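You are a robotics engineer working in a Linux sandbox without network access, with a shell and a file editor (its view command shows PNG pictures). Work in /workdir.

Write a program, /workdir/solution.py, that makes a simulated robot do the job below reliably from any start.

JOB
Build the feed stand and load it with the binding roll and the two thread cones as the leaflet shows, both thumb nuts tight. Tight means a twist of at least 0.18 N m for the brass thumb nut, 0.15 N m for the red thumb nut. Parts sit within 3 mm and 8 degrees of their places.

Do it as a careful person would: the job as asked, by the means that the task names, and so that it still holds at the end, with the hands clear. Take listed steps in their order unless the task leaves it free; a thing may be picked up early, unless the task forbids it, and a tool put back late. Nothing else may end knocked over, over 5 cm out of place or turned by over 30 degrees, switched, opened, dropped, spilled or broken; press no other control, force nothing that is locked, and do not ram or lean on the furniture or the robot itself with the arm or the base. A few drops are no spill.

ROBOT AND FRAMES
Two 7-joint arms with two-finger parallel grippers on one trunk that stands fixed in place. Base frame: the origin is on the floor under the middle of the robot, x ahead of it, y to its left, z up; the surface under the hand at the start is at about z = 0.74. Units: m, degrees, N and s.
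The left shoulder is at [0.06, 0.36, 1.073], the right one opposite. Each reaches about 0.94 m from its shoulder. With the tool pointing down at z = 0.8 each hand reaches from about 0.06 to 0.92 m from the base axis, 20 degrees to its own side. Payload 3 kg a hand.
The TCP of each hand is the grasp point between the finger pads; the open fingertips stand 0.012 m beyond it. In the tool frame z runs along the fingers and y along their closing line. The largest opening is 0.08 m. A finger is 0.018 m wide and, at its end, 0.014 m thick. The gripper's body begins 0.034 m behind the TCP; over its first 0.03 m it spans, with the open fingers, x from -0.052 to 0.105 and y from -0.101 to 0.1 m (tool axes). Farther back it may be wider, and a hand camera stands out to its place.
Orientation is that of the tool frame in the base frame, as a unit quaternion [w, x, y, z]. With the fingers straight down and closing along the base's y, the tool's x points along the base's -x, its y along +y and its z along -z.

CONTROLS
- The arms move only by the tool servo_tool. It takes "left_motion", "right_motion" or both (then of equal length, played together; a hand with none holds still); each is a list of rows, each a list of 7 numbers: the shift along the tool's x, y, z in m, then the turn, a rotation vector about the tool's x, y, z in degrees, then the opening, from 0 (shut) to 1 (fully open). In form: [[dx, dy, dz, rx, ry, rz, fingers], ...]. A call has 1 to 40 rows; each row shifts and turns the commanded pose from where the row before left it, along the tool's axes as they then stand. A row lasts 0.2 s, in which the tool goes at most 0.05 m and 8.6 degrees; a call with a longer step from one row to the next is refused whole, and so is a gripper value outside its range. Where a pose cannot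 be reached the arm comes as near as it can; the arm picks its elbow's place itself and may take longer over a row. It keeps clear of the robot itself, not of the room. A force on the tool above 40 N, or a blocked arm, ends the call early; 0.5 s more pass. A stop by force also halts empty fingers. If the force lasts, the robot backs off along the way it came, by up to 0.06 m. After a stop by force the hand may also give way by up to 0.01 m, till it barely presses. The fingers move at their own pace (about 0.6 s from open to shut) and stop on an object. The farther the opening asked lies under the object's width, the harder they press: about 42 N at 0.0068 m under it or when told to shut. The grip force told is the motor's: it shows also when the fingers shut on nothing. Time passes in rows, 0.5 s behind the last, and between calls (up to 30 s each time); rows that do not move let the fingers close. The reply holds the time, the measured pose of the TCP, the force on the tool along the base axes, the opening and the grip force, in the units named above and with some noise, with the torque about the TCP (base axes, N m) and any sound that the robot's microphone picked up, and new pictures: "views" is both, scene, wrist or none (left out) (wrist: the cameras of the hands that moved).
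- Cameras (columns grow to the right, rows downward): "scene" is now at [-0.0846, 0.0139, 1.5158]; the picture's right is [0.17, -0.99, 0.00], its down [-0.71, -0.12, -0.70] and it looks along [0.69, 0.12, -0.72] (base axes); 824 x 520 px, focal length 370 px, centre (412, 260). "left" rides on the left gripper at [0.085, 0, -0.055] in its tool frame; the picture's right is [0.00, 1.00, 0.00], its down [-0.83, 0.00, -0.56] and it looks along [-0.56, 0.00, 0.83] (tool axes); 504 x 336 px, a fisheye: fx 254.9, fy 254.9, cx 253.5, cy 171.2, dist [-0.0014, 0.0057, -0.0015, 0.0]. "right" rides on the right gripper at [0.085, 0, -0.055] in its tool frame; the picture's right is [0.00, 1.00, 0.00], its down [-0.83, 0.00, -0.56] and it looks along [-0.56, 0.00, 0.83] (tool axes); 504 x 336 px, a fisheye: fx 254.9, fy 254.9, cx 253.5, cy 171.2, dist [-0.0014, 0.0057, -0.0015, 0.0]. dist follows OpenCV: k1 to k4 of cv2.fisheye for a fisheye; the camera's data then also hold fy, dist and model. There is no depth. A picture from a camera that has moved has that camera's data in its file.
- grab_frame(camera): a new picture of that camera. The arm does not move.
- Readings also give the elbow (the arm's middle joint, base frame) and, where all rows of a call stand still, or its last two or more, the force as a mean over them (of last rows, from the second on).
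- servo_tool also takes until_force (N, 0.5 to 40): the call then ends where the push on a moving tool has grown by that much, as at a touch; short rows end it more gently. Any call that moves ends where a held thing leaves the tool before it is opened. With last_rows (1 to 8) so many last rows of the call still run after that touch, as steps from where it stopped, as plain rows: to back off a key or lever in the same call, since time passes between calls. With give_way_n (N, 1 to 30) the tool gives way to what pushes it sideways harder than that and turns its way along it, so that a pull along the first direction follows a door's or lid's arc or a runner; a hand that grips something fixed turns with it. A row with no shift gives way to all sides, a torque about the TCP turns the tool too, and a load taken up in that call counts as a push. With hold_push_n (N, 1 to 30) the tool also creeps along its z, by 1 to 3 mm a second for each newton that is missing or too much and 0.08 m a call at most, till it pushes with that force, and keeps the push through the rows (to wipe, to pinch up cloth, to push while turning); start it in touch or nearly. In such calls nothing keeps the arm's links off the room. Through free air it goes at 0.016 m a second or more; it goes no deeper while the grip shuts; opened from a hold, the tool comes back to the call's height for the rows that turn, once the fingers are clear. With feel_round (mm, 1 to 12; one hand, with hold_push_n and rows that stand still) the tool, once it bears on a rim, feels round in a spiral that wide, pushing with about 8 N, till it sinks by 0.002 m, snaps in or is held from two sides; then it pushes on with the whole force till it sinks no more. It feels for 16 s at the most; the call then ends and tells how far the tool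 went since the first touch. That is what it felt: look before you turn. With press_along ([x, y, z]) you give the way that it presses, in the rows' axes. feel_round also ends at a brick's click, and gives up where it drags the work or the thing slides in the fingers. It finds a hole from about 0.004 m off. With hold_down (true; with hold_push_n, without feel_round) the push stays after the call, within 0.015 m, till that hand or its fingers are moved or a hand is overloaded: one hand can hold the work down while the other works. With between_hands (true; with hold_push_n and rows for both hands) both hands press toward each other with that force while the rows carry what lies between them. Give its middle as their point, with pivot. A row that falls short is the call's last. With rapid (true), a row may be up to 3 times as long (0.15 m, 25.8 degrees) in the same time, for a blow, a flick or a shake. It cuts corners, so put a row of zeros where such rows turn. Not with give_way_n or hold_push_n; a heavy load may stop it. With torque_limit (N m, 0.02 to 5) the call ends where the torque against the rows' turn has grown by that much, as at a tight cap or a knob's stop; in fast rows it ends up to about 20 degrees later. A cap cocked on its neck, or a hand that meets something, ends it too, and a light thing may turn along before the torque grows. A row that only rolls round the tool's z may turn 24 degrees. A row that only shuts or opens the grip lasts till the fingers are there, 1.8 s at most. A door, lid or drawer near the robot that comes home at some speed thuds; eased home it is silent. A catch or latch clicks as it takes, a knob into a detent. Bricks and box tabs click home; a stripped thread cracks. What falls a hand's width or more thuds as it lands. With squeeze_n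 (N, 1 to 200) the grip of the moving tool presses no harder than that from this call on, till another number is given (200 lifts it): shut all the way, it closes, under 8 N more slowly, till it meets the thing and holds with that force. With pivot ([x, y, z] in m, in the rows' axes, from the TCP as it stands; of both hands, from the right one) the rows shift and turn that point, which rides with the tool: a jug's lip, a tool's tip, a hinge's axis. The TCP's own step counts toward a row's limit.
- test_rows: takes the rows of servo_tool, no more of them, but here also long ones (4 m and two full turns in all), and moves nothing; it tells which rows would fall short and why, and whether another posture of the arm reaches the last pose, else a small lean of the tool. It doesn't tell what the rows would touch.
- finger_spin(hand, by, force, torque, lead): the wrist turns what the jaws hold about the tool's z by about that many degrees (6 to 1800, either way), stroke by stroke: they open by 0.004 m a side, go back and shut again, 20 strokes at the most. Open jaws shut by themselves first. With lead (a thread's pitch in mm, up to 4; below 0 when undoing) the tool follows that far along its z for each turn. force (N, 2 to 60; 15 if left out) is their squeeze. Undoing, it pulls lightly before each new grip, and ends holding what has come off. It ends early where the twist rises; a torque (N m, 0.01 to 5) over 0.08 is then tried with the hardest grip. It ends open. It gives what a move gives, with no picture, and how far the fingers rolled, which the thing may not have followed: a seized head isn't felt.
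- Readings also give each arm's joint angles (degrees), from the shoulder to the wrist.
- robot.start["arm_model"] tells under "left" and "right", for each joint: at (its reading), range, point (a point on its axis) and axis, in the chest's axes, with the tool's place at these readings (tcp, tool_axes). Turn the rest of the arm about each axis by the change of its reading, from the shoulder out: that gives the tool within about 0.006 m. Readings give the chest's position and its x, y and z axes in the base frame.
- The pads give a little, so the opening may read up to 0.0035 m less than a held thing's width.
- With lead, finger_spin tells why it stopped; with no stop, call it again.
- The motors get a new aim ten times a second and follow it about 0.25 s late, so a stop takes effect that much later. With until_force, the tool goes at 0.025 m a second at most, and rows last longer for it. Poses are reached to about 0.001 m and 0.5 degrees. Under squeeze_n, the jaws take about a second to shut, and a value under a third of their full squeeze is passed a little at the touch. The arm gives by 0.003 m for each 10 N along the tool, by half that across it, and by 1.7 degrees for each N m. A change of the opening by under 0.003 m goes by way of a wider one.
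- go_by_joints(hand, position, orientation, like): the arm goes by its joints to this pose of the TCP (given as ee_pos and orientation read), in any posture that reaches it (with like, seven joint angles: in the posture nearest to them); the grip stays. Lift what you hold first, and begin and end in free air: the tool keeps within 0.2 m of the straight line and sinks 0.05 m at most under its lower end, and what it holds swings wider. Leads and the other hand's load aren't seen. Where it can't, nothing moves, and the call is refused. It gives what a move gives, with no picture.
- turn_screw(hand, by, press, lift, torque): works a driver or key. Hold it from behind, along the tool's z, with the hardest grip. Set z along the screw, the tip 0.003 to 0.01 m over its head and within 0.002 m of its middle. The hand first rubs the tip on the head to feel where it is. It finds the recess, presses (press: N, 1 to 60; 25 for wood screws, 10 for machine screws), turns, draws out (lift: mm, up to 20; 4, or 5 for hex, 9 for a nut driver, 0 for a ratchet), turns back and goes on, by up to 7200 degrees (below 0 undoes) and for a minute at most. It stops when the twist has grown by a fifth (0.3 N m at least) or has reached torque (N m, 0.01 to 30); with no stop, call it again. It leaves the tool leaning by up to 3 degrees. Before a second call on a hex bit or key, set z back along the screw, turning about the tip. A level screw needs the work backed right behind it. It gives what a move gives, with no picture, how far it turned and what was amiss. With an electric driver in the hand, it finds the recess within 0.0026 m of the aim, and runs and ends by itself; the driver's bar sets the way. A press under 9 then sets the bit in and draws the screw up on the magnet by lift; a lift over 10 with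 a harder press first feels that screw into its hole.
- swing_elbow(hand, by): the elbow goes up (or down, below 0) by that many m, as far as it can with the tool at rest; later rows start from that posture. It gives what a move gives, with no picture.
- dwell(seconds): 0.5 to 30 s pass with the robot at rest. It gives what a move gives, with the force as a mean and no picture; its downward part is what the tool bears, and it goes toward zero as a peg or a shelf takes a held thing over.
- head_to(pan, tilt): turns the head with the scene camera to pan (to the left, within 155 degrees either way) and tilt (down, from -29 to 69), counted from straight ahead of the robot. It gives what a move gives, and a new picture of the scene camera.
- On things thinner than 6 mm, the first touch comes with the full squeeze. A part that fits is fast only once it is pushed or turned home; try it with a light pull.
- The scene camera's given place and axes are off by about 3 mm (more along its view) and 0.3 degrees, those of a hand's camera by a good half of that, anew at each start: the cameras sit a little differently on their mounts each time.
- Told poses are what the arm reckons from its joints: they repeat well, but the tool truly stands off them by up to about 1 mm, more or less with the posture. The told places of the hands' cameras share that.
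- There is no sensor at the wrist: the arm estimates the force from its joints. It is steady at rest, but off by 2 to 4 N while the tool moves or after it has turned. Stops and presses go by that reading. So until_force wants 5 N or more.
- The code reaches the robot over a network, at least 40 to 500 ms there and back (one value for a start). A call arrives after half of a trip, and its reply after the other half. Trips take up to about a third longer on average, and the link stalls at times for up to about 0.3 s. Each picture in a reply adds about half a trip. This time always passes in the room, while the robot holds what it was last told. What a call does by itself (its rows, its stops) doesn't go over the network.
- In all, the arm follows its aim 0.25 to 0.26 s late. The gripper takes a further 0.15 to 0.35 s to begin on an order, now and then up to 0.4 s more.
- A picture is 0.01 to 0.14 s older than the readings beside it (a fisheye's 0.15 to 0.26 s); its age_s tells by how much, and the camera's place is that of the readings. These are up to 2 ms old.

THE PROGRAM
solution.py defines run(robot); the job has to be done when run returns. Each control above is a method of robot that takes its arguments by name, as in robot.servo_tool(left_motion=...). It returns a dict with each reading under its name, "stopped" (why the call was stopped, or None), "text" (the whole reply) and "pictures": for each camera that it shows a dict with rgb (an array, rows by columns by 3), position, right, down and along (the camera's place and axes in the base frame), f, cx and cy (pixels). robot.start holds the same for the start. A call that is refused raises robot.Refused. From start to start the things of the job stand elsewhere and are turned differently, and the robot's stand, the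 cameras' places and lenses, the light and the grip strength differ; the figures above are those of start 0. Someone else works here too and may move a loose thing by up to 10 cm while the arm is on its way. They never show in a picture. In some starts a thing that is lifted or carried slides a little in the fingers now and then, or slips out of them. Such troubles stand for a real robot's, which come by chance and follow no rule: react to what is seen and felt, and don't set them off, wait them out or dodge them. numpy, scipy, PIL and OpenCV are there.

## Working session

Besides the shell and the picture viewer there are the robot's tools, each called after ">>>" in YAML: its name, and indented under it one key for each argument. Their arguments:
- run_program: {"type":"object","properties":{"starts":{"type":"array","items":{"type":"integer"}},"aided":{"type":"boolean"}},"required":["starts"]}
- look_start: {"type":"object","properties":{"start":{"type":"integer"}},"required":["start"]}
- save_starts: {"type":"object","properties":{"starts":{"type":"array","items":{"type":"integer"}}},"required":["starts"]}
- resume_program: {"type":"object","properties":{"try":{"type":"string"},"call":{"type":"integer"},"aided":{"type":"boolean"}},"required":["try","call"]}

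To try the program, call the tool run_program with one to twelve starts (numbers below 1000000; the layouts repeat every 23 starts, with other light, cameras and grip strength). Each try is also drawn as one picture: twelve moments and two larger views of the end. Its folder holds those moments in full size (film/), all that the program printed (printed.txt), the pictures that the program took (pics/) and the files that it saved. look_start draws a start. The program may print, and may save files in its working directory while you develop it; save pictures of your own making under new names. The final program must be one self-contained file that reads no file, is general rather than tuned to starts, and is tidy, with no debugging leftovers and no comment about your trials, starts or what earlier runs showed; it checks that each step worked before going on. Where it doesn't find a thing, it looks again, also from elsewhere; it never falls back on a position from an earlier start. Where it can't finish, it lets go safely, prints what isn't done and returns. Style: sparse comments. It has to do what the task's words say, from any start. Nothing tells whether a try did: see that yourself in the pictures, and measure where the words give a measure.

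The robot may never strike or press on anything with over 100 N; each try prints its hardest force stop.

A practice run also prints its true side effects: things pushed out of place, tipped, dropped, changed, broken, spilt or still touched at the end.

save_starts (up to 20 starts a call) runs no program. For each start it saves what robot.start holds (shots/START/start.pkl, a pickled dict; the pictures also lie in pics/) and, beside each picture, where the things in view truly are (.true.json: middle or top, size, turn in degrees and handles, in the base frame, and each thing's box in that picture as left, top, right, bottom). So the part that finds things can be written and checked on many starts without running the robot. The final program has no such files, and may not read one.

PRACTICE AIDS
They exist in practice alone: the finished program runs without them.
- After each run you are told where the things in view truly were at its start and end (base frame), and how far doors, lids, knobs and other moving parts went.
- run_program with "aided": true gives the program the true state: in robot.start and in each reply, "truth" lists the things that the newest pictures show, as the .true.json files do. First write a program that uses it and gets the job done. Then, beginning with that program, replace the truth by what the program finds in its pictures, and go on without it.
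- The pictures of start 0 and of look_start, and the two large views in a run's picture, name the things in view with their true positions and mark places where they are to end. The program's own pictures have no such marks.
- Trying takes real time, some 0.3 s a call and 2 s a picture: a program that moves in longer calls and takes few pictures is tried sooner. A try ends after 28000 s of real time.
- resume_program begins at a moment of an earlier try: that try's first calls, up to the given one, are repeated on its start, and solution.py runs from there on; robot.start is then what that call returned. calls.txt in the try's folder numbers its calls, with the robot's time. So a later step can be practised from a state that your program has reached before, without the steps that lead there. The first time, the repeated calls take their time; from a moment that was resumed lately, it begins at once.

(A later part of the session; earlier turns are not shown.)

>>> run_program:
  starts: [110,93,94,97,98,100,101,103,106,108,111,112]
  aided: false

```text
start 110: the program ran to its end; ended at 1622 s after 603 calls; force stops 0; side effects: none; picture: runs/039_start110/film.png
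truly, at the start (base frame, m): red felt washer middle [0.72, 0.292, 0.763], turned -90.0 degrees; white reel flange middle [0.862, 0.45, 0.759], turned -174.0 degrees; small binding roll middle [0.82, 0.298, 0.764], turned -90.0 degrees; yellow reel flange middle [0.597, 0.475, 0.76], turned -125.0 degrees; brake spring middle [0.653, 0.322, 0.769], turned -90.0 degrees; green guide roller middle [0.593, 0.295, 0.776], turned -90.0 degrees; spool pin middle [0.593, -0.155, 0.794], turned -90.0 degrees; spool plate middle [0.835, -0.168, 0.765], turned -90.0 degrees; orange foam pad middle [0.747, -0.168, 0.765], turned -90.0 degrees; cone holder middle [0.854, -0.087, 0.772], turned 62.0 degrees; small black thread cone middle [0.826, -0.419, 0.785], turned 95.0 degrees; spool pin middle [0.593, -0.207, 0.794], turned -90.0 degrees; spool plate middle [0.835, -0.256, 0.765], turned -90.0 degrees; orange foam pad middle [0.747, -0.256, 0.765], turned -90.0 degrees; cone holder middle [0.923, -0.354, 0.755], turned -99.0 degrees; small red thread cone middle [0.681, -0.378, 0.797], turned 174.0 degrees
truly, at the end (base frame, m): white reel flange middle [0.694, 0.16, 0.775], turned 12.0 degrees; small binding roll middle [0.695, 0.159, 0.783], turned -81.0 degrees; yellow reel flange middle [0.694, 0.16, 0.804], turned -175.0 degrees; brake spring middle [0.695, 0.16, 0.821], turned -140.0 degrees; green guide roller middle [0.638, 0.09, 0.779], turned -170.0 degrees; spool plate middle [0.677, -0.06, 0.786], turned -39.0 degrees; orange foam pad middle [0.678, 0.038, 0.789], turned 0.0 degrees; small black thread cone middle [0.676, 0.038, 0.838], turned 76.0 degrees; spool plate middle [0.677, 0.038, 0.786], turned -32.0 degrees; orange foam pad middle [0.677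, -0.06, 0.789], turned -86.0 degrees; small red thread cone middle [0.677, -0.061, 0.838], turned 174.0 degrees; square mast middle [0.741, -0.011, 0.854], turned -93.0 degrees; thread guide arm middle [0.71, -0.01, 0.925], turned -93.0 degrees; brass thumb nut middle [0.694, 0.16, 0.836], turned -140.0 degrees; red thumb nut middle [0.741, -0.011, 0.944], turned -96.0 degrees; door lever middle [0.389, 0.616, 1.021], turned to -0.0 degrees (shut 0.0, open 40.0)
truly, parts that move: door lever turns from 0 (shut) to 40 (open) degrees: -0 at the start, -0 to -0 on the way, -0 at the end
Trying again: the mast slipped out of the fingers.
Trying again: the fingers met something at the mast.
Trying again: the mast slipped out of the fingers.
Trying again: the mast slipped out of the fingers.
The feed stand is built and loaded, and both thumb nuts are tight.

start 93: the program ran to its end; ended at 1399 s after 511 calls; force stops 0; side effects: none; picture: runs/039_start93/film.png
truly, at the start (base frame, m): red felt washer middle [0.72, 0.292, 0.763], turned -90.0 degrees; white reel flange middle [0.79, 0.485, 0.759], turned 2.0 degrees; small binding roll middle [0.82, 0.298, 0.764], turned -90.0 degrees; yellow reel flange middle [0.638, 0.502, 0.76], turned -101.0 degrees; brake spring middle [0.653, 0.322, 0.769], turned -90.0 degrees; green guide roller middle [0.593, 0.295, 0.776], turned -90.0 degrees; spool pin middle [0.593, -0.155, 0.794], turned -90.0 degrees; spool plate middle [0.835, -0.168, 0.765], turned -90.0 degrees; orange foam pad middle [0.747, -0.168, 0.765], turned -90.0 degrees; cone holder middle [0.555, 0.027, 0.772], turned 144.0 degrees; small black thread cone middle [0.777, -0.366, 0.797], turned 75.0 degrees; spool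 pin middle [0.593, -0.207, 0.794], turned -90.0 degrees; spool plate middle [0.835, -0.256, 0.765], turned -90.0 degrees; orange foam pad middle [0.747, -0.256, 0.765], turned -90.0 degrees; cone holder middle [0.648, -0.335, 0.772], turned 135.0 degrees; small red thread cone middle [0.655, -0.42, 0.785], turned 126.0 degrees
truly, at the end (base frame, m): white reel flange middle [0.694, 0.16, 0.775], turned -148.0 degrees; small binding roll middle [0.694, 0.159, 0.783], turned -161.0 degrees; yellow reel flange middle [0.694, 0.161, 0.804], turned -37.0 degrees; brake spring middle [0.695, 0.161, 0.821], turned 110.0 degrees; green guide roller middle [0.639, 0.09, 0.779], turned -100.0 degrees; spool plate middle [0.677, -0.059, 0.786], turned 40.0 degrees; orange foam pad middle [0.677, 0.038, 0.789], turned 0.0 degrees; small black thread cone middle [0.676, 0.038, 0.838], turned 76.0 degrees; spool pin middle [0.677, -0.059, 0.806], turned -109.0 degrees; spool plate middle [0.677, 0.038, 0.786], turned -89.0 degrees; orange foam pad middle [0.677, -0.059, 0.789], turned -80.0 degrees; cone holder middle [0.677, -0.059, 0.813], turned 85.0 degrees; small red thread cone middle [0.677, -0.06, 0.838], turned 129.0 degrees; square mast middle [0.741, -0.01, 0.854], turned -92.0 degrees; thread guide arm middle [0.71, -0.009, 0.925], turned -93.0 degrees; brass thumb nut middle [0.694, 0.161, 0.836], turned 30.0 degrees
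Trying again: the roll slipped out of the fingers.
Trying again: the red cone slipped out of the fingers.
The feed stand is built and loaded, and both thumb nuts are tight.

start 94: the program ran to its end; ended at 1399 s after 531 calls; force stops 0; side effects: none; picture: runs/039_start94/film.png
truly, at the start (base frame, m): red felt washer middle [0.72, 0.242, 0.763], turned -90.0 degrees; white reel flange middle [0.841, 0.456, 0.758], turned 81.0 degrees; small binding roll middle [0.82, 0.248, 0.764], turned -90.0 degrees; yellow reel flange middle [0.65, 0.388, 0.76], turned 5.0 degrees; brake spring middle [0.653, 0.272, 0.769], turned -90.0 degrees; green guide roller middle [0.593, 0.245, 0.776], turned -90.0 degrees; spool pin middle [0.593, -0.205, 0.794], turned -90.0 degrees; spool plate middle [0.835, -0.218, 0.765], turned -90.0 degrees; orange foam pad middle [0.747, -0.218, 0.765], turned -90.0 degrees; cone holder middle [0.597, -0.384, 0.772], turned 160.0 degrees; small black thread cone middle [0.563, -0.15, 0.797], turned 33.0 degrees; spool pin middle [0.593, -0.257, 0.794], turned -90.0 degrees; spool plate middle [0.835, -0.306, 0.765], turned -90.0 degrees; orange foam pad middle [0.747, -0.306, 0.765], turned -90.0 degrees; cone holder middle [0.597, -0.455, 0.76], turned -24.0 degrees; small red thread cone middle [0.697, -0.471, 0.785], turned -172.0 degrees
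truly, at the end (base frame, m): white reel flange middle [0.693, 0.11, 0.775], turned 34.0 degrees; small binding roll middle [0.693, 0.11, 0.783], turned 147.0 degrees; yellow reel flange middle [0.694, 0.11, 0.804], turned 5.0 degrees; brake spring middle [0.693, 0.111, 0.821], turned -150.0 degrees; green guide roller middle [0.638, 0.04, 0.779], turned -100.0 degrees; spool plate middle [0.677, -0.11, 0.786], turned 0.0 degrees; orange foam pad middle [0.676, -0.012, 0.789], turned 0.0 degrees; small black thread cone middle [0.676, -0.012, 0.838], turned 33.0 degrees; spool plate middle [0.676, -0.012, 0.786], turned 20.0 degrees; orange foam pad middle [0.677, -0.11, 0.789], turned -79.0 degrees; small red thread cone middle [0.676, -0.11, 0.838], turned -171.0 degrees; square mast middle [0.74, -0.06, 0.854], turned -92.0 degrees; thread guide arm middle [0.71, -0.059, 0.925], turned -92.0 degrees; brass thumb nut middle [0.694, 0.111, 0.836], turned -63.0 degrees; red thumb nut middle [0.74, -0.06, 0.944], turned 100.0 degrees; door lever middle [0.389, 0.566, 1.021], turned to -0.0 degrees (shut 0.0, open 40.0)
truly, parts that move: door lever turns from 0 (shut) to 40 (open) degrees: -0 at the start, -0 to -0 on the way, -0 at the end
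Trying again: the white flange slipped out of the fingers.
The feed stand is built and loaded, and both thumb nuts are tight.

start 97: the program ran to its end; ended at 1147 s after 489 calls; force stops 0; side effects: none; picture: runs/039_start97/film.png
truly, at the start (base frame, m): red felt washer middle [0.72, 0.292, 0.763], turned -90.0 degrees; white reel flange middle [0.804, 0.483, 0.759], turned 92.0 degrees; small binding roll middle [0.875, 0.341, 0.764], turned 8.0 degrees; yellow reel flange middle [0.601, 0.445, 0.76], turned -132.0 degrees; brake spring middle [0.653, 0.322, 0.769], turned -90.0 degrees; green guide roller middle [0.593, 0.295, 0.776], turned -90.0 degrees; spool pin middle [0.593, -0.155, 0.794], turned -90.0 degrees; spool plate middle [0.835, -0.168, 0.765], turned -90.0 degrees; orange foam pad middle [0.747, -0.168, 0.765], turned -90.0 degrees; cone holder middle [0.567, -0.264, 0.772], turned -157.0 degrees; small black thread cone middle [0.698, -0.357, 0.797], turned -143.0 degrees; spool pin middle [0.593, -0.207, 0.794], turned -90.0 degrees; spool plate middle [0.835, -0.256, 0.765], turned -90.0 degrees; orange foam pad middle [0.747, -0.256, 0.765], turned -90.0 degrees; cone holder middle [0.644, -0.158, 0.772], turned 37.0 degrees; small red thread cone middle [0.79, -0.368, 0.797], turned -110.0 degrees
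truly, at the end (base frame, m): white reel flange middle [0.693, 0.16, 0.775], turned -57.0 degrees; small binding roll middle [0.693, 0.159, 0.783], turned -2.0 degrees; yellow reel flange middle [0.693, 0.16, 0.804], turned -132.0 degrees; brake spring middle [0.693, 0.161, 0.821], turned 130.0 degrees; green guide roller middle [0.638, 0.09, 0.779], turned -60.0 degrees; spool plate middle [0.677, -0.06, 0.786], turned 0.0 degrees; orange foam pad middle [0.675, 0.039, 0.789], turned 0.0 degrees; small black thread cone middle [0.675, 0.039, 0.838], turned -143.0 degrees; spool plate middle [0.675, 0.039, 0.786], turned -180.0 degrees; orange foam pad middle [0.677, -0.06, 0.789], turned 60.0 degrees; small red thread cone middle [0.676, -0.061, 0.838], turned 180.0 degrees; square mast middle [0.74, -0.01, 0.854], turned -92.0 degrees; thread guide arm middle [0.71, -0.009, 0.925], turned -92.0 degrees; brass thumb nut middle [0.693, 0.161, 0.836], turned 141.0 degrees; red thumb nut middle [0.74, -0.01, 0.944], turned -170.0 degrees; door lever middle [0.389, 0.616, 1.021], turned to -0.0 degrees (shut 0.0, open 40.0)
truly, parts that move: door lever turns from 0 (shut) to 40 (open) degrees: -0 at the start, -0 to -0 on the way, -0 at the end
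The feed stand is built and loaded, and both thumb nuts are tight.

start 98: the program ran to its end; ended at 1367 s after 527 calls; force stops 0; side effects: none; picture: runs/039_start98/film.png
truly, at the start (base frame, m): red felt washer middle [0.72, 0.242, 0.763], turned -90.0 degrees; white reel flange middle [0.753, 0.429, 0.759], turned 36.0 degrees; small binding roll middle [0.82, 0.248, 0.764], turned -90.0 degrees; yellow reel flange middle [0.59, 0.363, 0.76], turned 87.0 degrees; brake spring middle [0.653, 0.272, 0.769], turned -90.0 degrees; green guide roller middle [0.593, 0.245, 0.776], turned -90.0 degrees; spool pin middle [0.593, -0.205, 0.794], turned -90.0 degrees; spool plate middle [0.835, -0.218, 0.765], turned -90.0 degrees; orange foam pad middle [0.747, -0.218, 0.765], turned -90.0 degrees; cone holder middle [0.829, -0.005, 0.772], turned 48.0 degrees; small black thread cone middle [0.63, -0.427, 0.797], turned -50.0 degrees; spool pin middle [0.593, -0.257, 0.794], turned -90.0 degrees; spool plate middle [0.835, -0.306, 0.765], turned -90.0 degrees; orange foam pad middle [0.747, -0.306, 0.765], turned -90.0 degrees; cone holder middle [0.861, -0.466, 0.76], turned -137.0 degrees; small red thread cone middle [0.675, -0.239, 0.797], turned -82.0 degrees
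truly, at the end (base frame, m): white reel flange middle [0.694, 0.11, 0.775], turned -114.0 degrees; small binding roll middle [0.694, 0.109, 0.783], turned 148.0 degrees; yellow reel flange middle [0.695, 0.11, 0.804], turned 67.0 degrees; brake spring middle [0.695, 0.111, 0.821], turned 119.0 degrees; green guide roller middle [0.639, 0.04, 0.779], turned 170.0 degrees; spool plate middle [0.678, -0.11, 0.786], turned 52.0 degrees; orange foam pad middle [0.678, -0.11, 0.789], turned -130.0 degrees; small black thread cone middle [0.676, -0.012, 0.838], turned -49.0 degrees; spool plate middle [0.677, -0.011, 0.786], turned -19.0 degrees; orange foam pad middle [0.677, -0.011, 0.789], turned 2.0 degrees; small red thread cone middle [0.676, -0.111, 0.838], turned -80.0 degrees; square mast middle [0.741, -0.061, 0.854], turned -92.0 degrees; thread guide arm middle [0.71, -0.059, 0.925], turned -92.0 degrees; brass thumb nut middle [0.695, 0.11, 0.836], turned 153.0 degrees; red thumb nut middle [0.741, -0.061, 0.944], turned -168.0 degrees; door lever middle [0.389, 0.566, 1.021], turned to -0.0 degrees (shut 0.0, open 40.0)
truly, parts that move: door lever turns from 0 (shut) to 40 (open) degrees: -0 at the start, -0 to -0 on the way, -0 at the end
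Trying again: the washer slipped out of the fingers.
Trying again: the spring slipped out of the fingers.
The feed stand is built and loaded, and both thumb nuts are tight.

start 100: the program ran to its end; ended at 1243 s after 529 calls; force stops 0; side effects: none; picture: runs/039_start100/film.png
truly, at the start (base frame, m): red felt washer middle [0.72, 0.292, 0.763], turned -90.0 degrees; white reel flange middle [0.887, 0.474, 0.759], turned 36.0 degrees; small binding roll middle [0.82, 0.298, 0.764], turned -90.0 degrees; yellow reel flange middle [0.726, 0.473, 0.76], turned -88.0 degrees; brake spring middle [0.653, 0.322, 0.769], turned -90.0 degrees; green guide roller middle [0.593, 0.295, 0.776], turned -90.0 degrees; spool pin middle [0.593, -0.155, 0.794], turned -90.0 degrees; spool plate middle [0.835, -0.168, 0.765], turned -90.0 degrees; orange foam pad middle [0.747, -0.168, 0.765], turned -90.0 degrees; cone holder middle [0.839, -0.029, 0.772], turned 113.0 degrees; small black thread cone middle [0.594, -0.262, 0.797], turned -53.0 degrees; spool pin middle [0.593, -0.207, 0.794], turned -90.0 degrees; spool plate middle [0.835, -0.256, 0.765], turned -90.0 degrees; orange foam pad middle [0.747, -0.256, 0.765], turned -90.0 degrees; cone holder middle [0.802, -0.338, 0.772], turned -43.0 degrees; small red thread cone middle [0.75, -0.416, 0.785], turned -2.0 degrees
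truly, at the end (base frame, m): white reel flange middle [0.693, 0.161, 0.775], turned -178.0 degrees; small binding roll middle [0.693, 0.161, 0.783], turned 121.0 degrees; yellow reel flange middle [0.693, 0.161, 0.804], turned -87.0 degrees; brake spring middle [0.693, 0.16, 0.821], turned 159.0 degrees; green guide roller middle [0.637, 0.091, 0.779], turned -160.0 degrees; spool plate middle [0.677, -0.059, 0.786], turned 80.0 degrees; orange foam pad middle [0.676, -0.059, 0.789], turned 34.0 degrees; small black thread cone middle [0.675, 0.038, 0.838], turned -52.0 degrees; spool plate middle [0.676, 0.039, 0.786], turned -70.0 degrees; orange foam pad middle [0.676, 0.039, 0.789], turned -70.0 degrees; small red thread cone middle [0.677, -0.06, 0.838], turned -2.0 degrees; square mast middle [0.74, -0.01, 0.854], turned -91.0 degrees; thread guide arm middle [0.71, -0.009, 0.925], turned -92.0 degrees; brass thumb nut middle [0.693, 0.161, 0.836], turned -23.0 degrees; red thumb nut middle [0.74, -0.01, 0.944], turned 90.0 degrees; door lever middle [0.389, 0.616, 1.021], turned to -0.0 degrees (shut 0.0, open 40.0)
truly, parts that move: door lever turns from 0 (shut) to 40 (open) degrees: -0 at the start, -0 to -0 on the way, -0 at the end
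Trying again: the plate slipped out of the fingers.
Trying again: the pad slipped out of the fingers.
The feed stand is built and loaded, and both thumb nuts are tight.

start 101: the program ran to its end; ended at 1170 s after 505 calls; force stops 0; side effects: none; picture: runs/039_start101/film.png
truly, at the start (base frame, m): red felt washer middle [0.72, 0.292, 0.763], turned -90.0 degrees; white reel flange middle [0.812, 0.51, 0.758], turned -100.0 degrees; small binding roll middle [0.82, 0.298, 0.764], turned -90.0 degrees; yellow reel flange middle [0.583, 0.487, 0.76], turned 105.0 degrees; brake spring middle [0.653, 0.322, 0.769], turned -90.0 degrees; green guide roller middle [0.593, 0.295, 0.776], turned -90.0 degrees; spool pin middle [0.593, -0.155, 0.794], turned -90.0 degrees; spool plate middle [0.835, -0.168, 0.765], turned -90.0 degrees; orange foam pad middle [0.747, -0.168, 0.765], turned -90.0 degrees; cone holder middle [0.548, -0.013, 0.772], turned 40.0 degrees; small black thread cone middle [0.648, -0.379, 0.797], turned -89.0 degrees; spool pin middle [0.593, -0.207, 0.794], turned -90.0 degrees; spool plate middle [0.835, -0.256, 0.765], turned -90.0 degrees; orange foam pad middle [0.747, -0.256, 0.765], turned -90.0 degrees; cone holder middle [0.822, -0.096, 0.772], turned -47.0 degrees; small red thread cone middle [0.77, -0.368, 0.797], turned -117.0 degrees
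truly, at the end (base frame, m): white reel flange middle [0.694, 0.16, 0.775], turned 102.0 degrees; small binding roll middle [0.694, 0.159, 0.783], turned -109.0 degrees; yellow reel flange middle [0.694, 0.16, 0.804], turned 43.0 degrees; brake spring middle [0.694, 0.161, 0.821], turned 109.0 degrees; green guide roller middle [0.638, 0.09, 0.779], turned -70.0 degrees; spool plate middle [0.677, -0.06, 0.786], turned -41.0 degrees; orange foam pad middle [0.676, 0.038, 0.789], turned 0.0 degrees; small black thread cone middle [0.676, 0.036, 0.838], turned -89.0 degrees; spool plate middle [0.676, 0.038, 0.786], turned -99.0 degrees; orange foam pad middle [0.677, -0.06, 0.789], turned -100.0 degrees; small red thread cone middle [0.676, -0.061, 0.838], turned -116.0 degrees; square mast middle [0.741, -0.011, 0.854], turned -92.0 degrees; thread guide arm middle [0.71, -0.009, 0.925], turned -92.0 degrees; brass thumb nut middle [0.694, 0.16, 0.836], turned 117.0 degrees; red thumb nut middle [0.74, -0.011, 0.944], turned -34.0 degrees; door lever middle [0.389, 0.616, 1.021], turned to -0.0 degrees (shut 0.0, open 40.0)
truly, parts that move: door lever turns from 0 (shut) to 40 (open) degrees: -0 at the start, -0 to -0 on the way, -0 at the end
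The feed stand is built and loaded, and both thumb nuts are tight.

start 103: the program ran to its end; ended at 1320 s after 502 calls; force stops 0; side effects: none; picture: runs/039_start103/film.png
truly, at the start (base frame, m): red felt washer middle [0.72, 0.292, 0.763], turned -90.0 degrees; white reel flange middle [0.842, 0.453, 0.759], turned 26.0 degrees; small binding roll middle [0.82, 0.298, 0.764], turned -90.0 degrees; yellow reel flange middle [0.65, 0.486, 0.76], turned -87.0 degrees; brake spring middle [0.653, 0.322, 0.769], turned -90.0 degrees; green guide roller middle [0.593, 0.295, 0.776], turned -90.0 degrees; spool pin middle [0.593, -0.155, 0.794], turned -90.0 degrees; spool plate middle [0.835, -0.168, 0.765], turned -90.0 degrees; orange foam pad middle [0.747, -0.168, 0.765], turned -90.0 degrees; cone holder middle [0.574, 0.022, 0.772], turned -96.0 degrees; small black thread cone middle [0.681, -0.406, 0.785], turned -98.0 degrees; spool pin middle [0.593, -0.207, 0.794], turned -90.0 degrees; spool plate middle [0.835, -0.256, 0.765], turned -90.0 degrees; orange foam pad middle [0.747, -0.256, 0.765], turned -90.0 degrees; cone holder middle [0.869, -0.426, 0.76], turned -89.0 degrees; small red thread cone middle [0.654, -0.315, 0.797], turned -43.0 degrees
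truly, at the end (base frame, m): white reel flange middle [0.694, 0.16, 0.775], turned -84.0 degrees; small binding roll middle [0.694, 0.16, 0.783], turned 130.0 degrees; yellow reel flange middle [0.694, 0.16, 0.804], turned -112.0 degrees; brake spring middle [0.694, 0.161, 0.821], turned -59.0 degrees; green guide roller middle [0.638, 0.09, 0.779], turned 170.0 degrees; spool plate middle [0.677, -0.059, 0.786], turned 22.0 degrees; orange foam pad middle [0.676, 0.039, 0.789], turned 1.0 degrees; small black thread cone middle [0.676, 0.039, 0.838], turned -137.0 degrees; spool plate middle [0.676, 0.038, 0.786], turned 10.0 degrees; orange foam pad middle [0.677, -0.06, 0.789], turned 41.0 degrees; small red thread cone middle [0.677, -0.061, 0.838], turned -43.0 degrees; square mast middle [0.741, -0.011, 0.854], turned -92.0 degrees; thread guide arm middle [0.71, -0.009, 0.925], turned -93.0 degrees; brass thumb nut middle [0.694, 0.16, 0.836], turned -42.0 degrees; red thumb nut middle [0.741, -0.011, 0.944], turned 43.0 degrees; door lever middle [0.389, 0.616, 1.021], turned to -0.0 degrees (shut 0.0, open 40.0)
truly, parts that move: door lever turns from 0 (shut) to 40 (open) degrees: -0 at the start, -0 to -0 on the way, -0 at the end
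The feed stand is built and loaded, and both thumb nuts are tight.

start 106: the program ran to its end; ended at 1366 s after 501 calls; force stops 0; side effects: none; picture: runs/039_start106/film.png
truly, at the start (base frame, m): red felt washer middle [0.72, 0.292, 0.763], turned -90.0 degrees; white reel flange middle [0.87, 0.487, 0.759], turned -8.0 degrees; small binding roll middle [0.82, 0.298, 0.764], turned -90.0 degrees; yellow reel flange middle [0.598, 0.499, 0.76], turned 161.0 degrees; brake spring middle [0.653, 0.322, 0.769], turned -90.0 degrees; green guide roller middle [0.593, 0.295, 0.776], turned -90.0 degrees; spool pin middle [0.593, -0.155, 0.794], turned -90.0 degrees; spool plate middle [0.835, -0.168, 0.765], turned -90.0 degrees; orange foam pad middle [0.747, -0.168, 0.765], turned -90.0 degrees; cone holder middle [0.671, -0.224, 0.772], turned -58.0 degrees; small black thread cone middle [0.683, -0.377, 0.797], turned -75.0 degrees; spool pin middle [0.593, -0.207, 0.794], turned -90.0 degrees; spool plate middle [0.835, -0.256, 0.765], turned -90.0 degrees; orange foam pad middle [0.747, -0.256, 0.765], turned -90.0 degrees; cone holder middle [0.561, -0.25, 0.772], turned -178.0 degrees; small red thread cone middle [0.57, -0.32, 0.797], turned -8.0 degrees
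truly, at the end (base frame, m): white reel flange middle [0.694, 0.16, 0.775], turned -118.0 degrees; small binding roll middle [0.694, 0.16, 0.783], turned 130.0 degrees; yellow reel flange middle [0.694, 0.16, 0.804], turned 91.0 degrees; brake spring middle [0.694, 0.16, 0.821], turned -139.0 degrees; green guide roller middle [0.638, 0.09, 0.779], turned 168.0 degrees; spool plate middle [0.677, -0.06, 0.786], turned 29.0 degrees; orange foam pad middle [0.677, 0.038, 0.789], turned 0.0 degrees; small black thread cone middle [0.675, 0.037, 0.838], turned -75.0 degrees; spool pin middle [0.677, -0.06, 0.806], turned -92.0 degrees; spool plate middle [0.677, 0.038, 0.786], turned -62.0 degrees; orange foam pad middle [0.677, -0.06, 0.789], turned 51.0 degrees; cone holder middle [0.677, -0.06, 0.813], turned 132.0 degrees; small red thread cone middle [0.676, -0.061, 0.838], turned -9.0 degrees; square mast middle [0.741, -0.011, 0.854], turned -93.0 degrees; thread guide arm middle [0.71, -0.009, 0.925], turned -93.0 degrees; brass thumb nut middle [0.694, 0.16, 0.836], turned -2.0 degrees
The feed stand is built and loaded, and both thumb nuts are tight.

start 108: the program ran to its end; ended at 1341 s after 506 calls; force stops 0; side effects: none; picture: runs/039_start108/film.png
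truly, at the start (base frame, m): red felt washer middle [0.72, 0.342, 0.763], turned -90.0 degrees; white reel flange middle [0.812, 0.536, 0.759], turned -79.0 degrees; small binding roll middle [0.82, 0.348, 0.764], turned -90.0 degrees; yellow reel flange middle [0.623, 0.497, 0.76], turned -41.0 degrees; brake spring middle [0.653, 0.372, 0.769], turned -90.0 degrees; green guide roller middle [0.593, 0.345, 0.776], turned -90.0 degrees; spool pin middle [0.593, -0.105, 0.794], turned -90.0 degrees; spool plate middle [0.835, -0.118, 0.765], turned -90.0 degrees; orange foam pad middle [0.747, -0.118, 0.765], turned -90.0 degrees; cone holder middle [0.629, -0.326, 0.772], turned -153.0 degrees; small black thread cone middle [0.925, -0.188, 0.785], turned 60.0 degrees; spool pin middle [0.593, -0.157, 0.794], turned -90.0 degrees; spool plate middle [0.835, -0.206, 0.765], turned -90.0 degrees; orange foam pad middle [0.747, -0.206, 0.765], turned -90.0 degrees; cone holder middle [0.661, -0.257, 0.772], turned -155.0 degrees; small red thread cone middle [0.557, -0.229, 0.797], turned -155.0 degrees
truly, at the end (base frame, m): white reel flange middle [0.694, 0.211, 0.775], turned -148.0 degrees; small binding roll middle [0.693, 0.21, 0.783], turned -53.0 degrees; yellow reel flange middle [0.694, 0.211, 0.804], turned -40.0 degrees; brake spring middle [0.693, 0.211, 0.821], turned 130.0 degrees; green guide roller middle [0.639, 0.14, 0.779], turned 110.0 degrees; spool plate middle [0.677, -0.009, 0.786], turned 50.0 degrees; orange foam pad middle [0.676, 0.088, 0.789], turned 0.0 degrees; cone holder middle [0.677, -0.01, 0.813], turned -152.0 degrees; small black thread cone middle [0.676, 0.089, 0.838], turned 150.0 degrees; spool pin middle [0.677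, -0.01, 0.806], turned -92.0 degrees; spool plate middle [0.676, 0.088, 0.786], turned 30.0 degrees; orange foam pad middle [0.677, -0.009, 0.789], turned 20.0 degrees; small red thread cone middle [0.675, -0.01, 0.838], turned -155.0 degrees; square mast middle [0.741, 0.04, 0.854], turned -90.0 degrees; thread guide arm middle [0.71, 0.04, 0.925], turned -90.0 degrees; brass thumb nut middle [0.694, 0.211, 0.836], turned 175.0 degrees
The feed stand is built and loaded, and both thumb nuts are tight.

start 111: the program ran to its end; ended at 1899 s after 354 calls; force stops 0; side effects: none; picture: runs/039_start111/film.png
truly, at the start (base frame, m): red felt washer middle [0.72, 0.342, 0.763], turned -90.0 degrees; white reel flange middle [0.857, 0.498, 0.759], turned -88.0 degrees; small binding roll middle [0.82, 0.348, 0.764], turned -90.0 degrees; yellow reel flange middle [0.589, 0.488, 0.76], turned 146.0 degrees; brake spring middle [0.653, 0.372, 0.769], turned -90.0 degrees; green guide roller middle [0.593, 0.345, 0.776], turned -90.0 degrees; spool pin middle [0.593, -0.105, 0.794], turned -90.0 degrees; spool plate middle [0.835, -0.118, 0.765], turned -90.0 degrees; orange foam pad middle [0.747, -0.118, 0.765], turned -90.0 degrees; cone holder middle [0.561, -0.031, 0.772], turned 15.0 degrees; small black thread cone middle [0.862, -0.372, 0.785], turned -89.0 degrees; spool pin middle [0.593, -0.157, 0.794], turned -90.0 degrees; spool plate middle [0.835, -0.206, 0.765], turned -90.0 degrees; orange foam pad middle [0.747, -0.206, 0.765], turned -90.0 degrees; cone holder middle [0.739, -0.3, 0.772], turned 129.0 degrees; small red thread cone middle [0.655, -0.371, 0.785], turned -121.0 degrees
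truly, at the end (base frame, m): white reel flange middle [0.694, 0.21, 0.775], turned 113.0 degrees; small binding roll middle [0.694, 0.21, 0.783], turned 120.0 degrees; yellow reel flange middle [0.695, 0.21, 0.804], turned 146.0 degrees; brake spring middle [0.694, 0.21, 0.821], turned -131.0 degrees; green guide roller middle [0.639, 0.14, 0.779], turned 110.0 degrees; spool pin middle [0.593, -0.105, 0.794], turned -90.0 degrees; spool plate middle [0.835, -0.118, 0.765], turned -90.0 degrees; orange foam pad middle [0.747, -0.118, 0.765], turned -90.0 degrees; cone holder middle [0.561, -0.031, 0.772], turned 15.0 degrees; small black thread cone middle [0.862, -0.372, 0.785], turned -89.0 degrees; spool pin middle [0.593, -0.157, 0.794], turned -90.0 degrees; spool plate middle [0.835, -0.206, 0.765], turned -90.0 degrees; orange foam pad middle [0.747, -0.206, 0.765], turned -90.0 degrees; cone holder middle [0.739, -0.3, 0.772], turned 129.0 degrees; small red thread cone middle [0.655, -0.371, 0.785], turned -121.0 degrees; square mast middle [0.845, -0.288, 0.842], turned -90.0 degrees
Trying again: the white flange slipped out of the fingers.
Trying again: there is no way to take the brass nut.
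Trying again: there is no way to take the brass nut.
Trying again: there is no way to take the brass nut.
Stopped: the brass nut could not be fitted. Not fitted: brass nut, pin, pin, plate, plate, pad, pad, holder, holder, black cone, red cone, mast, guide, red nut.

start 112: the program ran to its end; ended at 1201 s after 527 calls; force stops 0; side effects: none; picture: runs/039_start112/film.png
truly, at the start (base frame, m): red felt washer middle [0.72, 0.242, 0.763], turned -90.0 degrees; white reel flange middle [0.84, 0.444, 0.759], turned 100.0 degrees; small binding roll middle [0.82, 0.248, 0.764], turned -90.0 degrees; yellow reel flange middle [0.612, 0.413, 0.76], turned -100.0 degrees; brake spring middle [0.653, 0.272, 0.769], turned -90.0 degrees; green guide roller middle [0.593, 0.245, 0.776], turned -90.0 degrees; spool pin middle [0.593, -0.205, 0.794], turned -90.0 degrees; spool plate middle [0.835, -0.218, 0.765], turned -90.0 degrees; orange foam pad middle [0.747, -0.218, 0.765], turned -90.0 degrees; cone holder middle [0.814, -0.113, 0.772], turned -3.0 degrees; small black thread cone middle [0.655, -0.207, 0.797], turned -20.0 degrees; spool pin middle [0.593, -0.257, 0.794], turned -90.0 degrees; spool plate middle [0.835, -0.306, 0.765], turned -90.0 degrees; orange foam pad middle [0.747, -0.306, 0.765], turned -90.0 degrees; cone holder middle [0.927, -0.372, 0.76], turned -63.0 degrees; small red thread cone middle [0.894, -0.472, 0.785], turned -12.0 degrees
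truly, at the end (base frame, m): white reel flange middle [0.694, 0.11, 0.775], turned 14.0 degrees; small binding roll middle [0.694, 0.11, 0.783], turned 148.0 degrees; yellow reel flange middle [0.695, 0.111, 0.804], turned -111.0 degrees; brake spring middle [0.695, 0.11, 0.821], turned -121.0 degrees; green guide roller middle [0.638, 0.04, 0.779], turned -160.0 degrees; spool plate middle [0.676, -0.11, 0.786], turned 39.0 degrees; orange foam pad middle [0.677, -0.012, 0.789], turned -30.0 degrees; small black thread cone middle [0.677, -0.013, 0.838], turned 0.0 degrees; spool plate middle [0.677, -0.012, 0.786], turned 0.0 degrees; orange foam pad middle [0.676, -0.11, 0.789], turned -111.0 degrees; small red thread cone middle [0.676, -0.111, 0.838], turned -8.0 degrees; square mast middle [0.741, -0.061, 0.854], turned -92.0 degrees; thread guide arm middle [0.71, -0.059, 0.925], turned -93.0 degrees; brass thumb nut middle [0.695, 0.11, 0.836], turned -176.0 degrees; red thumb nut middle [0.741, -0.061, 0.944], turned 23.0 degrees; door lever middle [0.389, 0.566, 1.021], turned to -0.0 degrees (shut 0.0, open 40.0)
truly, parts that move: door lever turns from 0 (shut) to 40 (open) degrees: -0 at the start, -0 to -0 on the way, -0 at the end
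Trying again: the brass nut slipped out of the fingers.
The feed stand is built and loaded, and both thumb nuts are tight.
```

View /workdir/runs/039_start111/film.png

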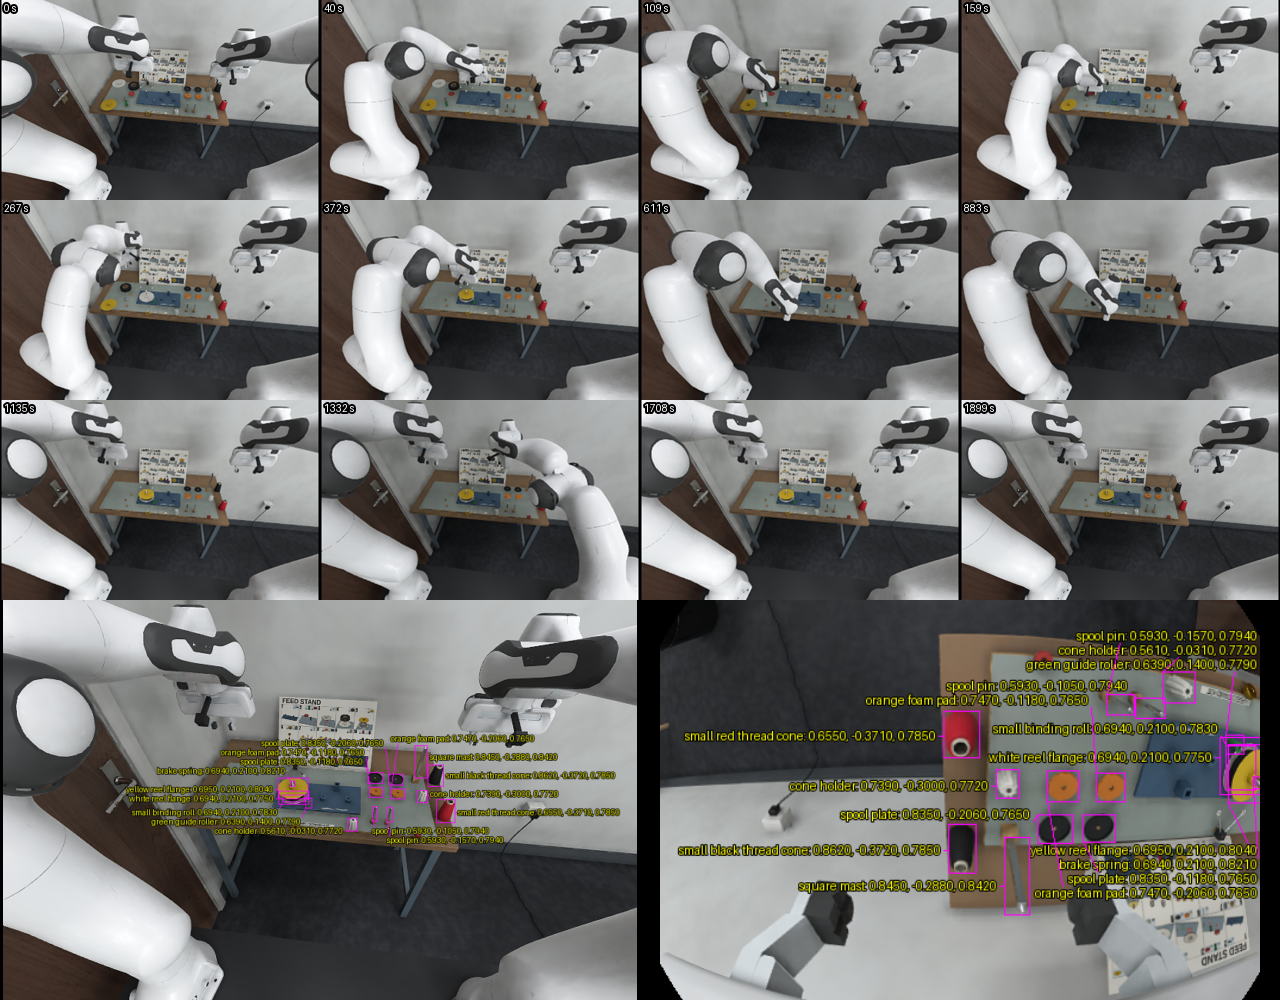

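```bash
cd /workdir; ls runs/039_start111/pics | wc -l; ls runs/039_start111/pics | grep png | tr '\n' ' ' | cut -c1-2500; echo; cat dev/t106.py | head -30; cat dev/t107.py | head -30; cat src/g_eyes.py
```

```text
422
000_left.png 000_right.png 000_scene.png 006_left.png 007_left.png 009_left.png 010_left.png 012_left.png 014_left.png 015_left.png 016_left.png 018_left.png 019_left.png 024_right.png 026_right.png 027_right.png 029_right.png 031_right.png 032_right.png 033_right.png 035_right.png 036_right.png 041_left.png 043_left.png 049_left.png 053_left.png 062_left.png 063_left.png 065_left.png 071_left.png 079_left.png 080_left.png 082_left.png 088_left.png 091_left.png 092_left.png 094_left.png 095_left.png 096_left.png 102_left.png 111_left.png 112_left.png 113_left.png 114_left.png 116_left.png 117_left.png 118_left.png 119_left.png 125_left.png 133_left.png 139_left.png 140_left.png 141_left.png 147_left.png 155_left.png 156_left.png 157_left.png 162_left.png 170_left.png 171_left.png 172_left.png 174_left.png 175_left.png 178_left.png 179_left.png 182_left.png 184_left.png 185_left.png 187_left.png 188_left.png 189_left.png 191_left.png 192_left.png 195_left.png 197_left.png 198_left.png 200_left.png 201_left.png 202_left.png 204_left.png 205_left.png 207_left.png 208_left.png 211_left.png 212_left.png 214_left.png 216_left.png 217_left.png 219_left.png 220_left.png 221_left.png 223_left.png 224_left.png 226_left.png 229_left.png 232_right.png 234_right.png 236_right.png 237_right.png 240_left.png 241_left.png 242_left.png 243_left.png 244_left.png 248_left.png 249_left.png 250_left.png 251_left.png 252_left.png 255_left.png 256_left.png 257_left.png 258_left.png 260_left.png 261_left.png 262_left.png 264_left.png 265_left.png 267_left.png 269_left.png 270_left.png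 272_left.png 273_left.png 274_left.png 276_left.png 277_left.png 278_left.png 279_left.png 282_left.png 283_left.png 285_left.png 287_left.png 288_left.png 290_left.png 291_left.png 292_left.png 294_left.png 295_left.png 297_left.png 299_left.png 302_right.png 303_right.png 304_right.png 305_right.png 308_left.png 309_left.png 310_left.png 312_left.png 313_left.png 315_left.png 316_left.png 317_left.png 318_left.png 322_left.png 323_left.png 324_left.png 326_left.png 328_right.png 330_right.png 331_right.png 332_right.png 335_left.png 336_left.png 337_left.png 338_left.png 339_left.png 342_left.png 343_left.png 345_left.png 346_left.png 347_left.png 348_left.png 349_left.png 351_left.png 354_left.png 355_left.png 356_left.png 357_left.png 358_left.png 361_left.png 362_left.png 363_left.png 365_right.png 367_right.png 368_right.png 369_right.png 375_left.png 376_left.png 377_left.png 378_left.png 379

from lib import *
d='/workdir/runs/035_start'+sys.argv[1];lo,hi=int(sys.argv[2]),int(sys.argv[3])
fs=sorted([f for f in glob.glob(d+'/pics/*.png') if 'scene' not in f],key=num)
for k,f in enumerate(fs):
    if lo<=num(f)<=hi:
        j=json.load(open(f[:-3]+'json'));T=tool_of(j)
        print(os.path.basename(f),np.round(T[:3,3]).astype(int).tolist(),'lean %d yaw %d'%(angle(T[:3,2],-UP),heading(-T[:3,0])),j.get('time_s',''))
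print(j.keys())
from lib import *
d='/workdir/runs/035_start'+sys.argv[1];ims=[]
for n in sys.argv[2:]:
    f=glob.glob(d+'/pics/%s_*.png'%n)[0];p=pic(f);v=View(p,tool_of(p),80,np.eye(4));im=(255*(p['rgb']/255.)**0.7).astype(np.uint8).copy()
    for q in v.project(np.array([[575,60,z] for z in range(752,935,20)],float)):
        if abs(q).max()<2000: cv2.circle(im,tuple(int(a) for a in q),2,(255,0,255),-1)
    im=np.ascontiguousarray(im[::-1,::-1]);cv2.putText(im,n,(5,25),0,0.8,(255,255,0),2);ims.append(im)
sheet('show',ims,3)

# ---------------------------------------------------------------- looking

class Eyes:
    """Takes the pictures and keeps the bench up to date."""

    def __init__(self, bench, arms, planner):
        self.bench, self.arms, self.planner = bench, arms, planner

    def park(self, arm):
        if np.linalg.norm(arm.tool[:3, 3] - arm.rest[:3, 3]) > 20:
            arm.move(*self.planner.route(arm, arm.rest))
        if arm.swivel > 12:
            arm.unswivel()

    def travel(self, arm, end, look=False):
        far = apart(arm.tool[:3, 3], end[:3, 3]) > 100
        for other in self.arms:
            if other is not arm or (not arm.held and arm.swivel > (12 if far else 20)):
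                self.park(other)
        return arm.move(*self.planner.route(arm, end), look=look)

    def overview(self, arm, again=0):
        """High poses from which a hand sees its half of the table."""
        x, y, _ = self.bench.base.T[:3, 3]
        stops = [[(-115, 130, 0), (-115, 380, 0), (75, 330, -90), (75, 150, 70)],
                 [(-130, 260, 0), (-20, 380, 70), (60, 250, -30), (-20, 40, -140), (-60, 60, 60)]][again]
        return [tool_at((x + dx, y + arm.sign * dy, 1020), arm.sign * yaw) for dx, dy, yaw in stops]

    def find_base(self, views):
        base, places = self.bench.base, grid(np.arange(450, 950, 5.), np.arange(-400, 500, 5.), [MAT_TOP + 12])
        blue = np.max([view.colour(view.project(places), BLUE) * view.shows(places) for view in views], 0)
        place = places[cv2.blur(blue.reshape(100, -1), (68, 30)).argmax()] - 12 * UP
        line, others = np.arange(-30, 31, 3.), self.bench.screens(base, *[part for part in self.bench.parts if part.seated])
        score, T = max((search(base.shape, pose(place, turn(z=a)), views, others, grid(line, line, [0]))
                        for a in range(-21, 22, 3)), key=first)
        T, _ = refine(base.shape, T, views, others, [5, 5, 0, 0.1, 0.1, 2], windows=(6, 4, 3, 2))
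        score = likeness(base.shape, T, views, others)[0]
        log('base', T, score)
        return T if score > 0.4 else None

    def survey(self):
        """Finds the base, calibrates both cameras on it, and finds the mat and the parts."""
        bench, views, high = self.bench, [], []
        for arm in self.arms:
            arm.move(raised(arm.tool, max(0, 1020 - arm.tool[2, 3])), arm.rest)
            arm.unswivel()
        for y in (150, 30, 280):
            views.append(self.arms[0].move(tool_at((560, y, 1020)), look=True))
            bench.base.T = self.find_base(views)
            if bench.base.T is not None:
                break
        else:
            raise Trouble('the base is not to be seen')
        for arm in self.arms:
            over = bench.base.T[:3, 3] * [1, 1, 0] + [0, 40 * arm.sign, 0]
            round_base = [tool_at(over + z * UP, heading(over - arm.shoulder) + arm.sign * yaw)
                          for z, yaw in ((990, 80), (905, 80), (905, 0), (905, -80), (905, -160))]
            views = [arm.move(T, look=True) for T in self.overview(arm) + round_base]
            arm.move(raised(arm.tool, 115), arm.rest)
            self.park(arm)
            bench.base.T, _ = refine(bench.base.shape, bench.base.T, views, np.zeros((0, 5)), [5, 5, 0, 0.1, 0.1, 2],
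                                     mount=arm.mount, windows=(8, 6, 4, 3, 2, 2, 1.5, 1.5))
            log('calibrated', arm, bench.base.T, _)
            high += views[:5]
        line = np.arange(-40, 41, 2.)
        _, T = search(SHAPES['mat'], raised(bench.base.T, TABLE_TOP - MAT_TOP), high, bench.screens(), grid(line, line, [0]))
        bench.mat, _ = refine(SHAPES['mat'], T, high, bench.screens(), [5, 5, 0.1, 0, 0, 1])
        for part in bench.parts:
            bench.find(part, high)

    def seek(self, thing, goal=None):
        """Looks for a part on its post and round the place where it was last, then all over the table."""
        if goal and thing.last is not None and apart(thing.last, goal.T[:3, 3]) < 60:
            views = [self.travel(*self.planner.vantage(goal), look=True)]
            self.inspect_host(goal, views)
            if self.on_post(thing, goal, views, goal.entry + 14):
                return
        rounds = [[(arm, T) for T in self.overview(arm, again)] for again in (0, 1) for arm in self.arms]
        if thing.last is not None:
            arm = min(self.arms, key=lambda arm: apart(arm.shoulder, thing.last))
            out = unit((thing.last - arm.shoulder) * [1, 1, 0])
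            over = arm.shoulder + out * min(apart(arm.shoulder, thing.last) - 30, 740) - 80 * UP
            over[1] = min(over[1], self.bench.free_y)
            tools = np.array([tool_at(over, heading(out) + arm.sign * yaw) for yaw in range(70, -131, -20)])
            tools = tools[self.planner.strain(arm, tools, 80) < np.inf]
            if len(tools):
                rounds.insert(0, [(arm, T) for T in tools[[0, len(tools) // 2, -1]]])
        views, before = [], None
        for stops in rounds:
            for arm, T in stops:
                if self.planner.strain(arm, T[None], 80)[0] < np.inf:
                    with suppress(Trouble):
                        views.append(self.travel(arm, T, look=True))
                        self.watch(views[-1])
            score = self.bench.find(thing, views)
            if score > thing.sure or (score > thing.fair and before is not None and apart(before, thing.middle) < 6):
                return
            before = thing.middle if score else None
        if thing.T is None:
            raise Trouble(f'the {thing.name} is not to be found')

    def watch(self, view):
        """Gives up the loose parts that a picture should show and does not. Tells whether there are any."""
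        line, gone = np.arange(-3, 4, 1.5), []
        for part in self.bench.parts:
            if part.T is None or part.goal or part.standing or (part.last is not None and apart(part.last, part.middle) < 6):
                continue
            if np.linalg.norm(part.middle - view.eye) < 330:
                seen = part.shape, part.T, [view], self.bench.screens(part)
                if view.features(*seen[:2], seen[3])[1] > 0.6 and search(*seen, grid(line, line, [0]))[0] < 0.6 * part.fair:
                    gone.append(part)
        for part in gone:
            log('gone', part.name)
            part.lose()
        return bool(gone)

    def inspect(self, thing, views):
        """Measures a part that should be where it was. Tells whether it is."""
        bench, shape, line = self.bench, thing.look, np.arange(-4., 5)
        others = bench.screens(thing)

        def fit(T, doubt=0.):
            uneven = tilt(T) > 3 or thing.goal or abs(bench.inside_mat(thing.middle)[0]) < shape.radius + 3
            lean = 1 if thing.name in RODS and not thing.goal and not 3 < tilt(T) % 90 < 87 else 4 if uneven else 0.4
            _, T = search(shape, T, views, others, grid(line, line, [0]))
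            T, _ = refine(shape, T, views, others, [2, 2, 1 + lean / 4, lean, lean, 3])
            return support(shape, T, views, others) - doubt, T

        fits = [fit(thing.T)]
        if not thing.goal and thing.name not in RODS and (thing.last is not None or fits[0][0] < 0.08):
            fits += [fit(bench.match(thing, thing.middle, views, ways)[1], 0.02) for ways in bench.attitudes(thing, thing.middle)]
        _, T = max(fits, key=first)
        score = likeness(shape, T, views, others)[0]
        log('inspect', thing, T, views, score, fits[0][0])
        if score > thing.fair:
            bench.settle(thing, T)
        return score > thing.fair

    def inspect_hold(self, arm, view):
        """Measures how a part sits in the fingers. Tells by how much it has moved."""
        thing, tool, views = arm.held, arm.tool, [view]
        shape, others = thing.shape, self.bench.screens(thing)
        firm, _ = refine(shape, thing.T, views, others, [0.6, 0.3, 0.6, 0.3, 0.7, 0.3], tool, windows=(3, 2, 1.5, 1.5))
        shifts, fits = grid(np.arange(-6., 7), [0], np.arange(-6., 14)) @ tool[:3, :3].T, []
        for a in (0, -3, 3, -6, 6, -10, 10, -15, 15, -21, 21, -28, 28):
            _, T = search(shape, tool @ pose(axes=turn(y=a)) @ arm.hold, views, others, shifts)
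            T, _ = refine(shape, T, views, others, [1.5, 0.4, 2, 0.5, 3, 0.5], tool, windows=(4, 3, 2, 1.5))
            fits.append((support(shape, T, views, others) - 0.002 * angle(T[:3, 2], firm[:3, 2]), T))
        steady = support(shape, firm, views, others)
        best, slid = max(fits, key=first)
        T = slid if best > 1.8 * max(steady, 0) + 0.06 else firm
        log('hold', arm, firm, slid, views, [steady, best], T is slid)
        moved = np.linalg.norm(apply(T, shape.edges[:, :3]) - apply(thing.T, shape.edges[:, :3]), axis=1).max()
        thing.T, arm.hold = T, inverse(tool) @ T
        return moved

    def inspect_host(self, goal, views):
        """Measures the base, and the lean of the pin or mast that a part is to go on."""
        bench, host = self.bench, goal.host
        T, share = refine(bench.base.shape, bench.base.T, views, bench.screens(bench.base), [1.5, 1.5, 0.8, 0.1, 0.1, 0.3],
                          pose(goal.T[:3, 3]), windows=(6, 4, 3, 2, 1.5))
        log('host', bench.base, T, views, share)
        if share < 0.3:
            raise Trouble('the base is not where it was')
        bench.move_base(T)
        if host is not bench.base:
            T, share = refine(host.shape, host.T, views, bench.screens(host), [0.15, 0.15, 0.3, 0.8, 0.8, 1],
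                              raised(host.T, 10), windows=(6, 4, 3, 2, 1.5))
            log('host', host, T, views, share)
            if share > 0.3:
                bench.move_post(host, T)
            elif share < 0.2 and bench.stack(host) == [host]:
                host.lose()
                raise Trouble(f'the {host.name} is not in its socket')

    def on_post(self, thing, goal, views, highest):
        """Looks for a part on its post, up to so high over its seat. Tells whether it is there."""
        shape, others, seat = thing.shape, self.bench.screens(thing), goal.seat
        line = np.arange(-1.5, 1.6, 0.75)
        _, T = max((search(shape, seat @ pose(UP * h), views, others, grid(line, line, line))
                    for h in np.arange(0, highest + 1, 3)), key=first)
        T, share = refine(shape, seat @ pose(UP * (T[2, 3] - seat[2, 3])), views, others, [0.5, 0.5, 2, 0.8, 0.8, 2])
        score = likeness(shape, T, views, others)[0]
        log('onpost', thing, goal, T, views, score, share)
        if score + share < {'spring': 1.05, 'pin': 0.85, 'mast': 0.88}.get(thing.name, 0.73):
            return False
        thing.T, thing.goal, thing.standing = T, goal, False
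        thing.seated = goal.height(thing) < 4 and goal.kind != 'thread'
        return True
```

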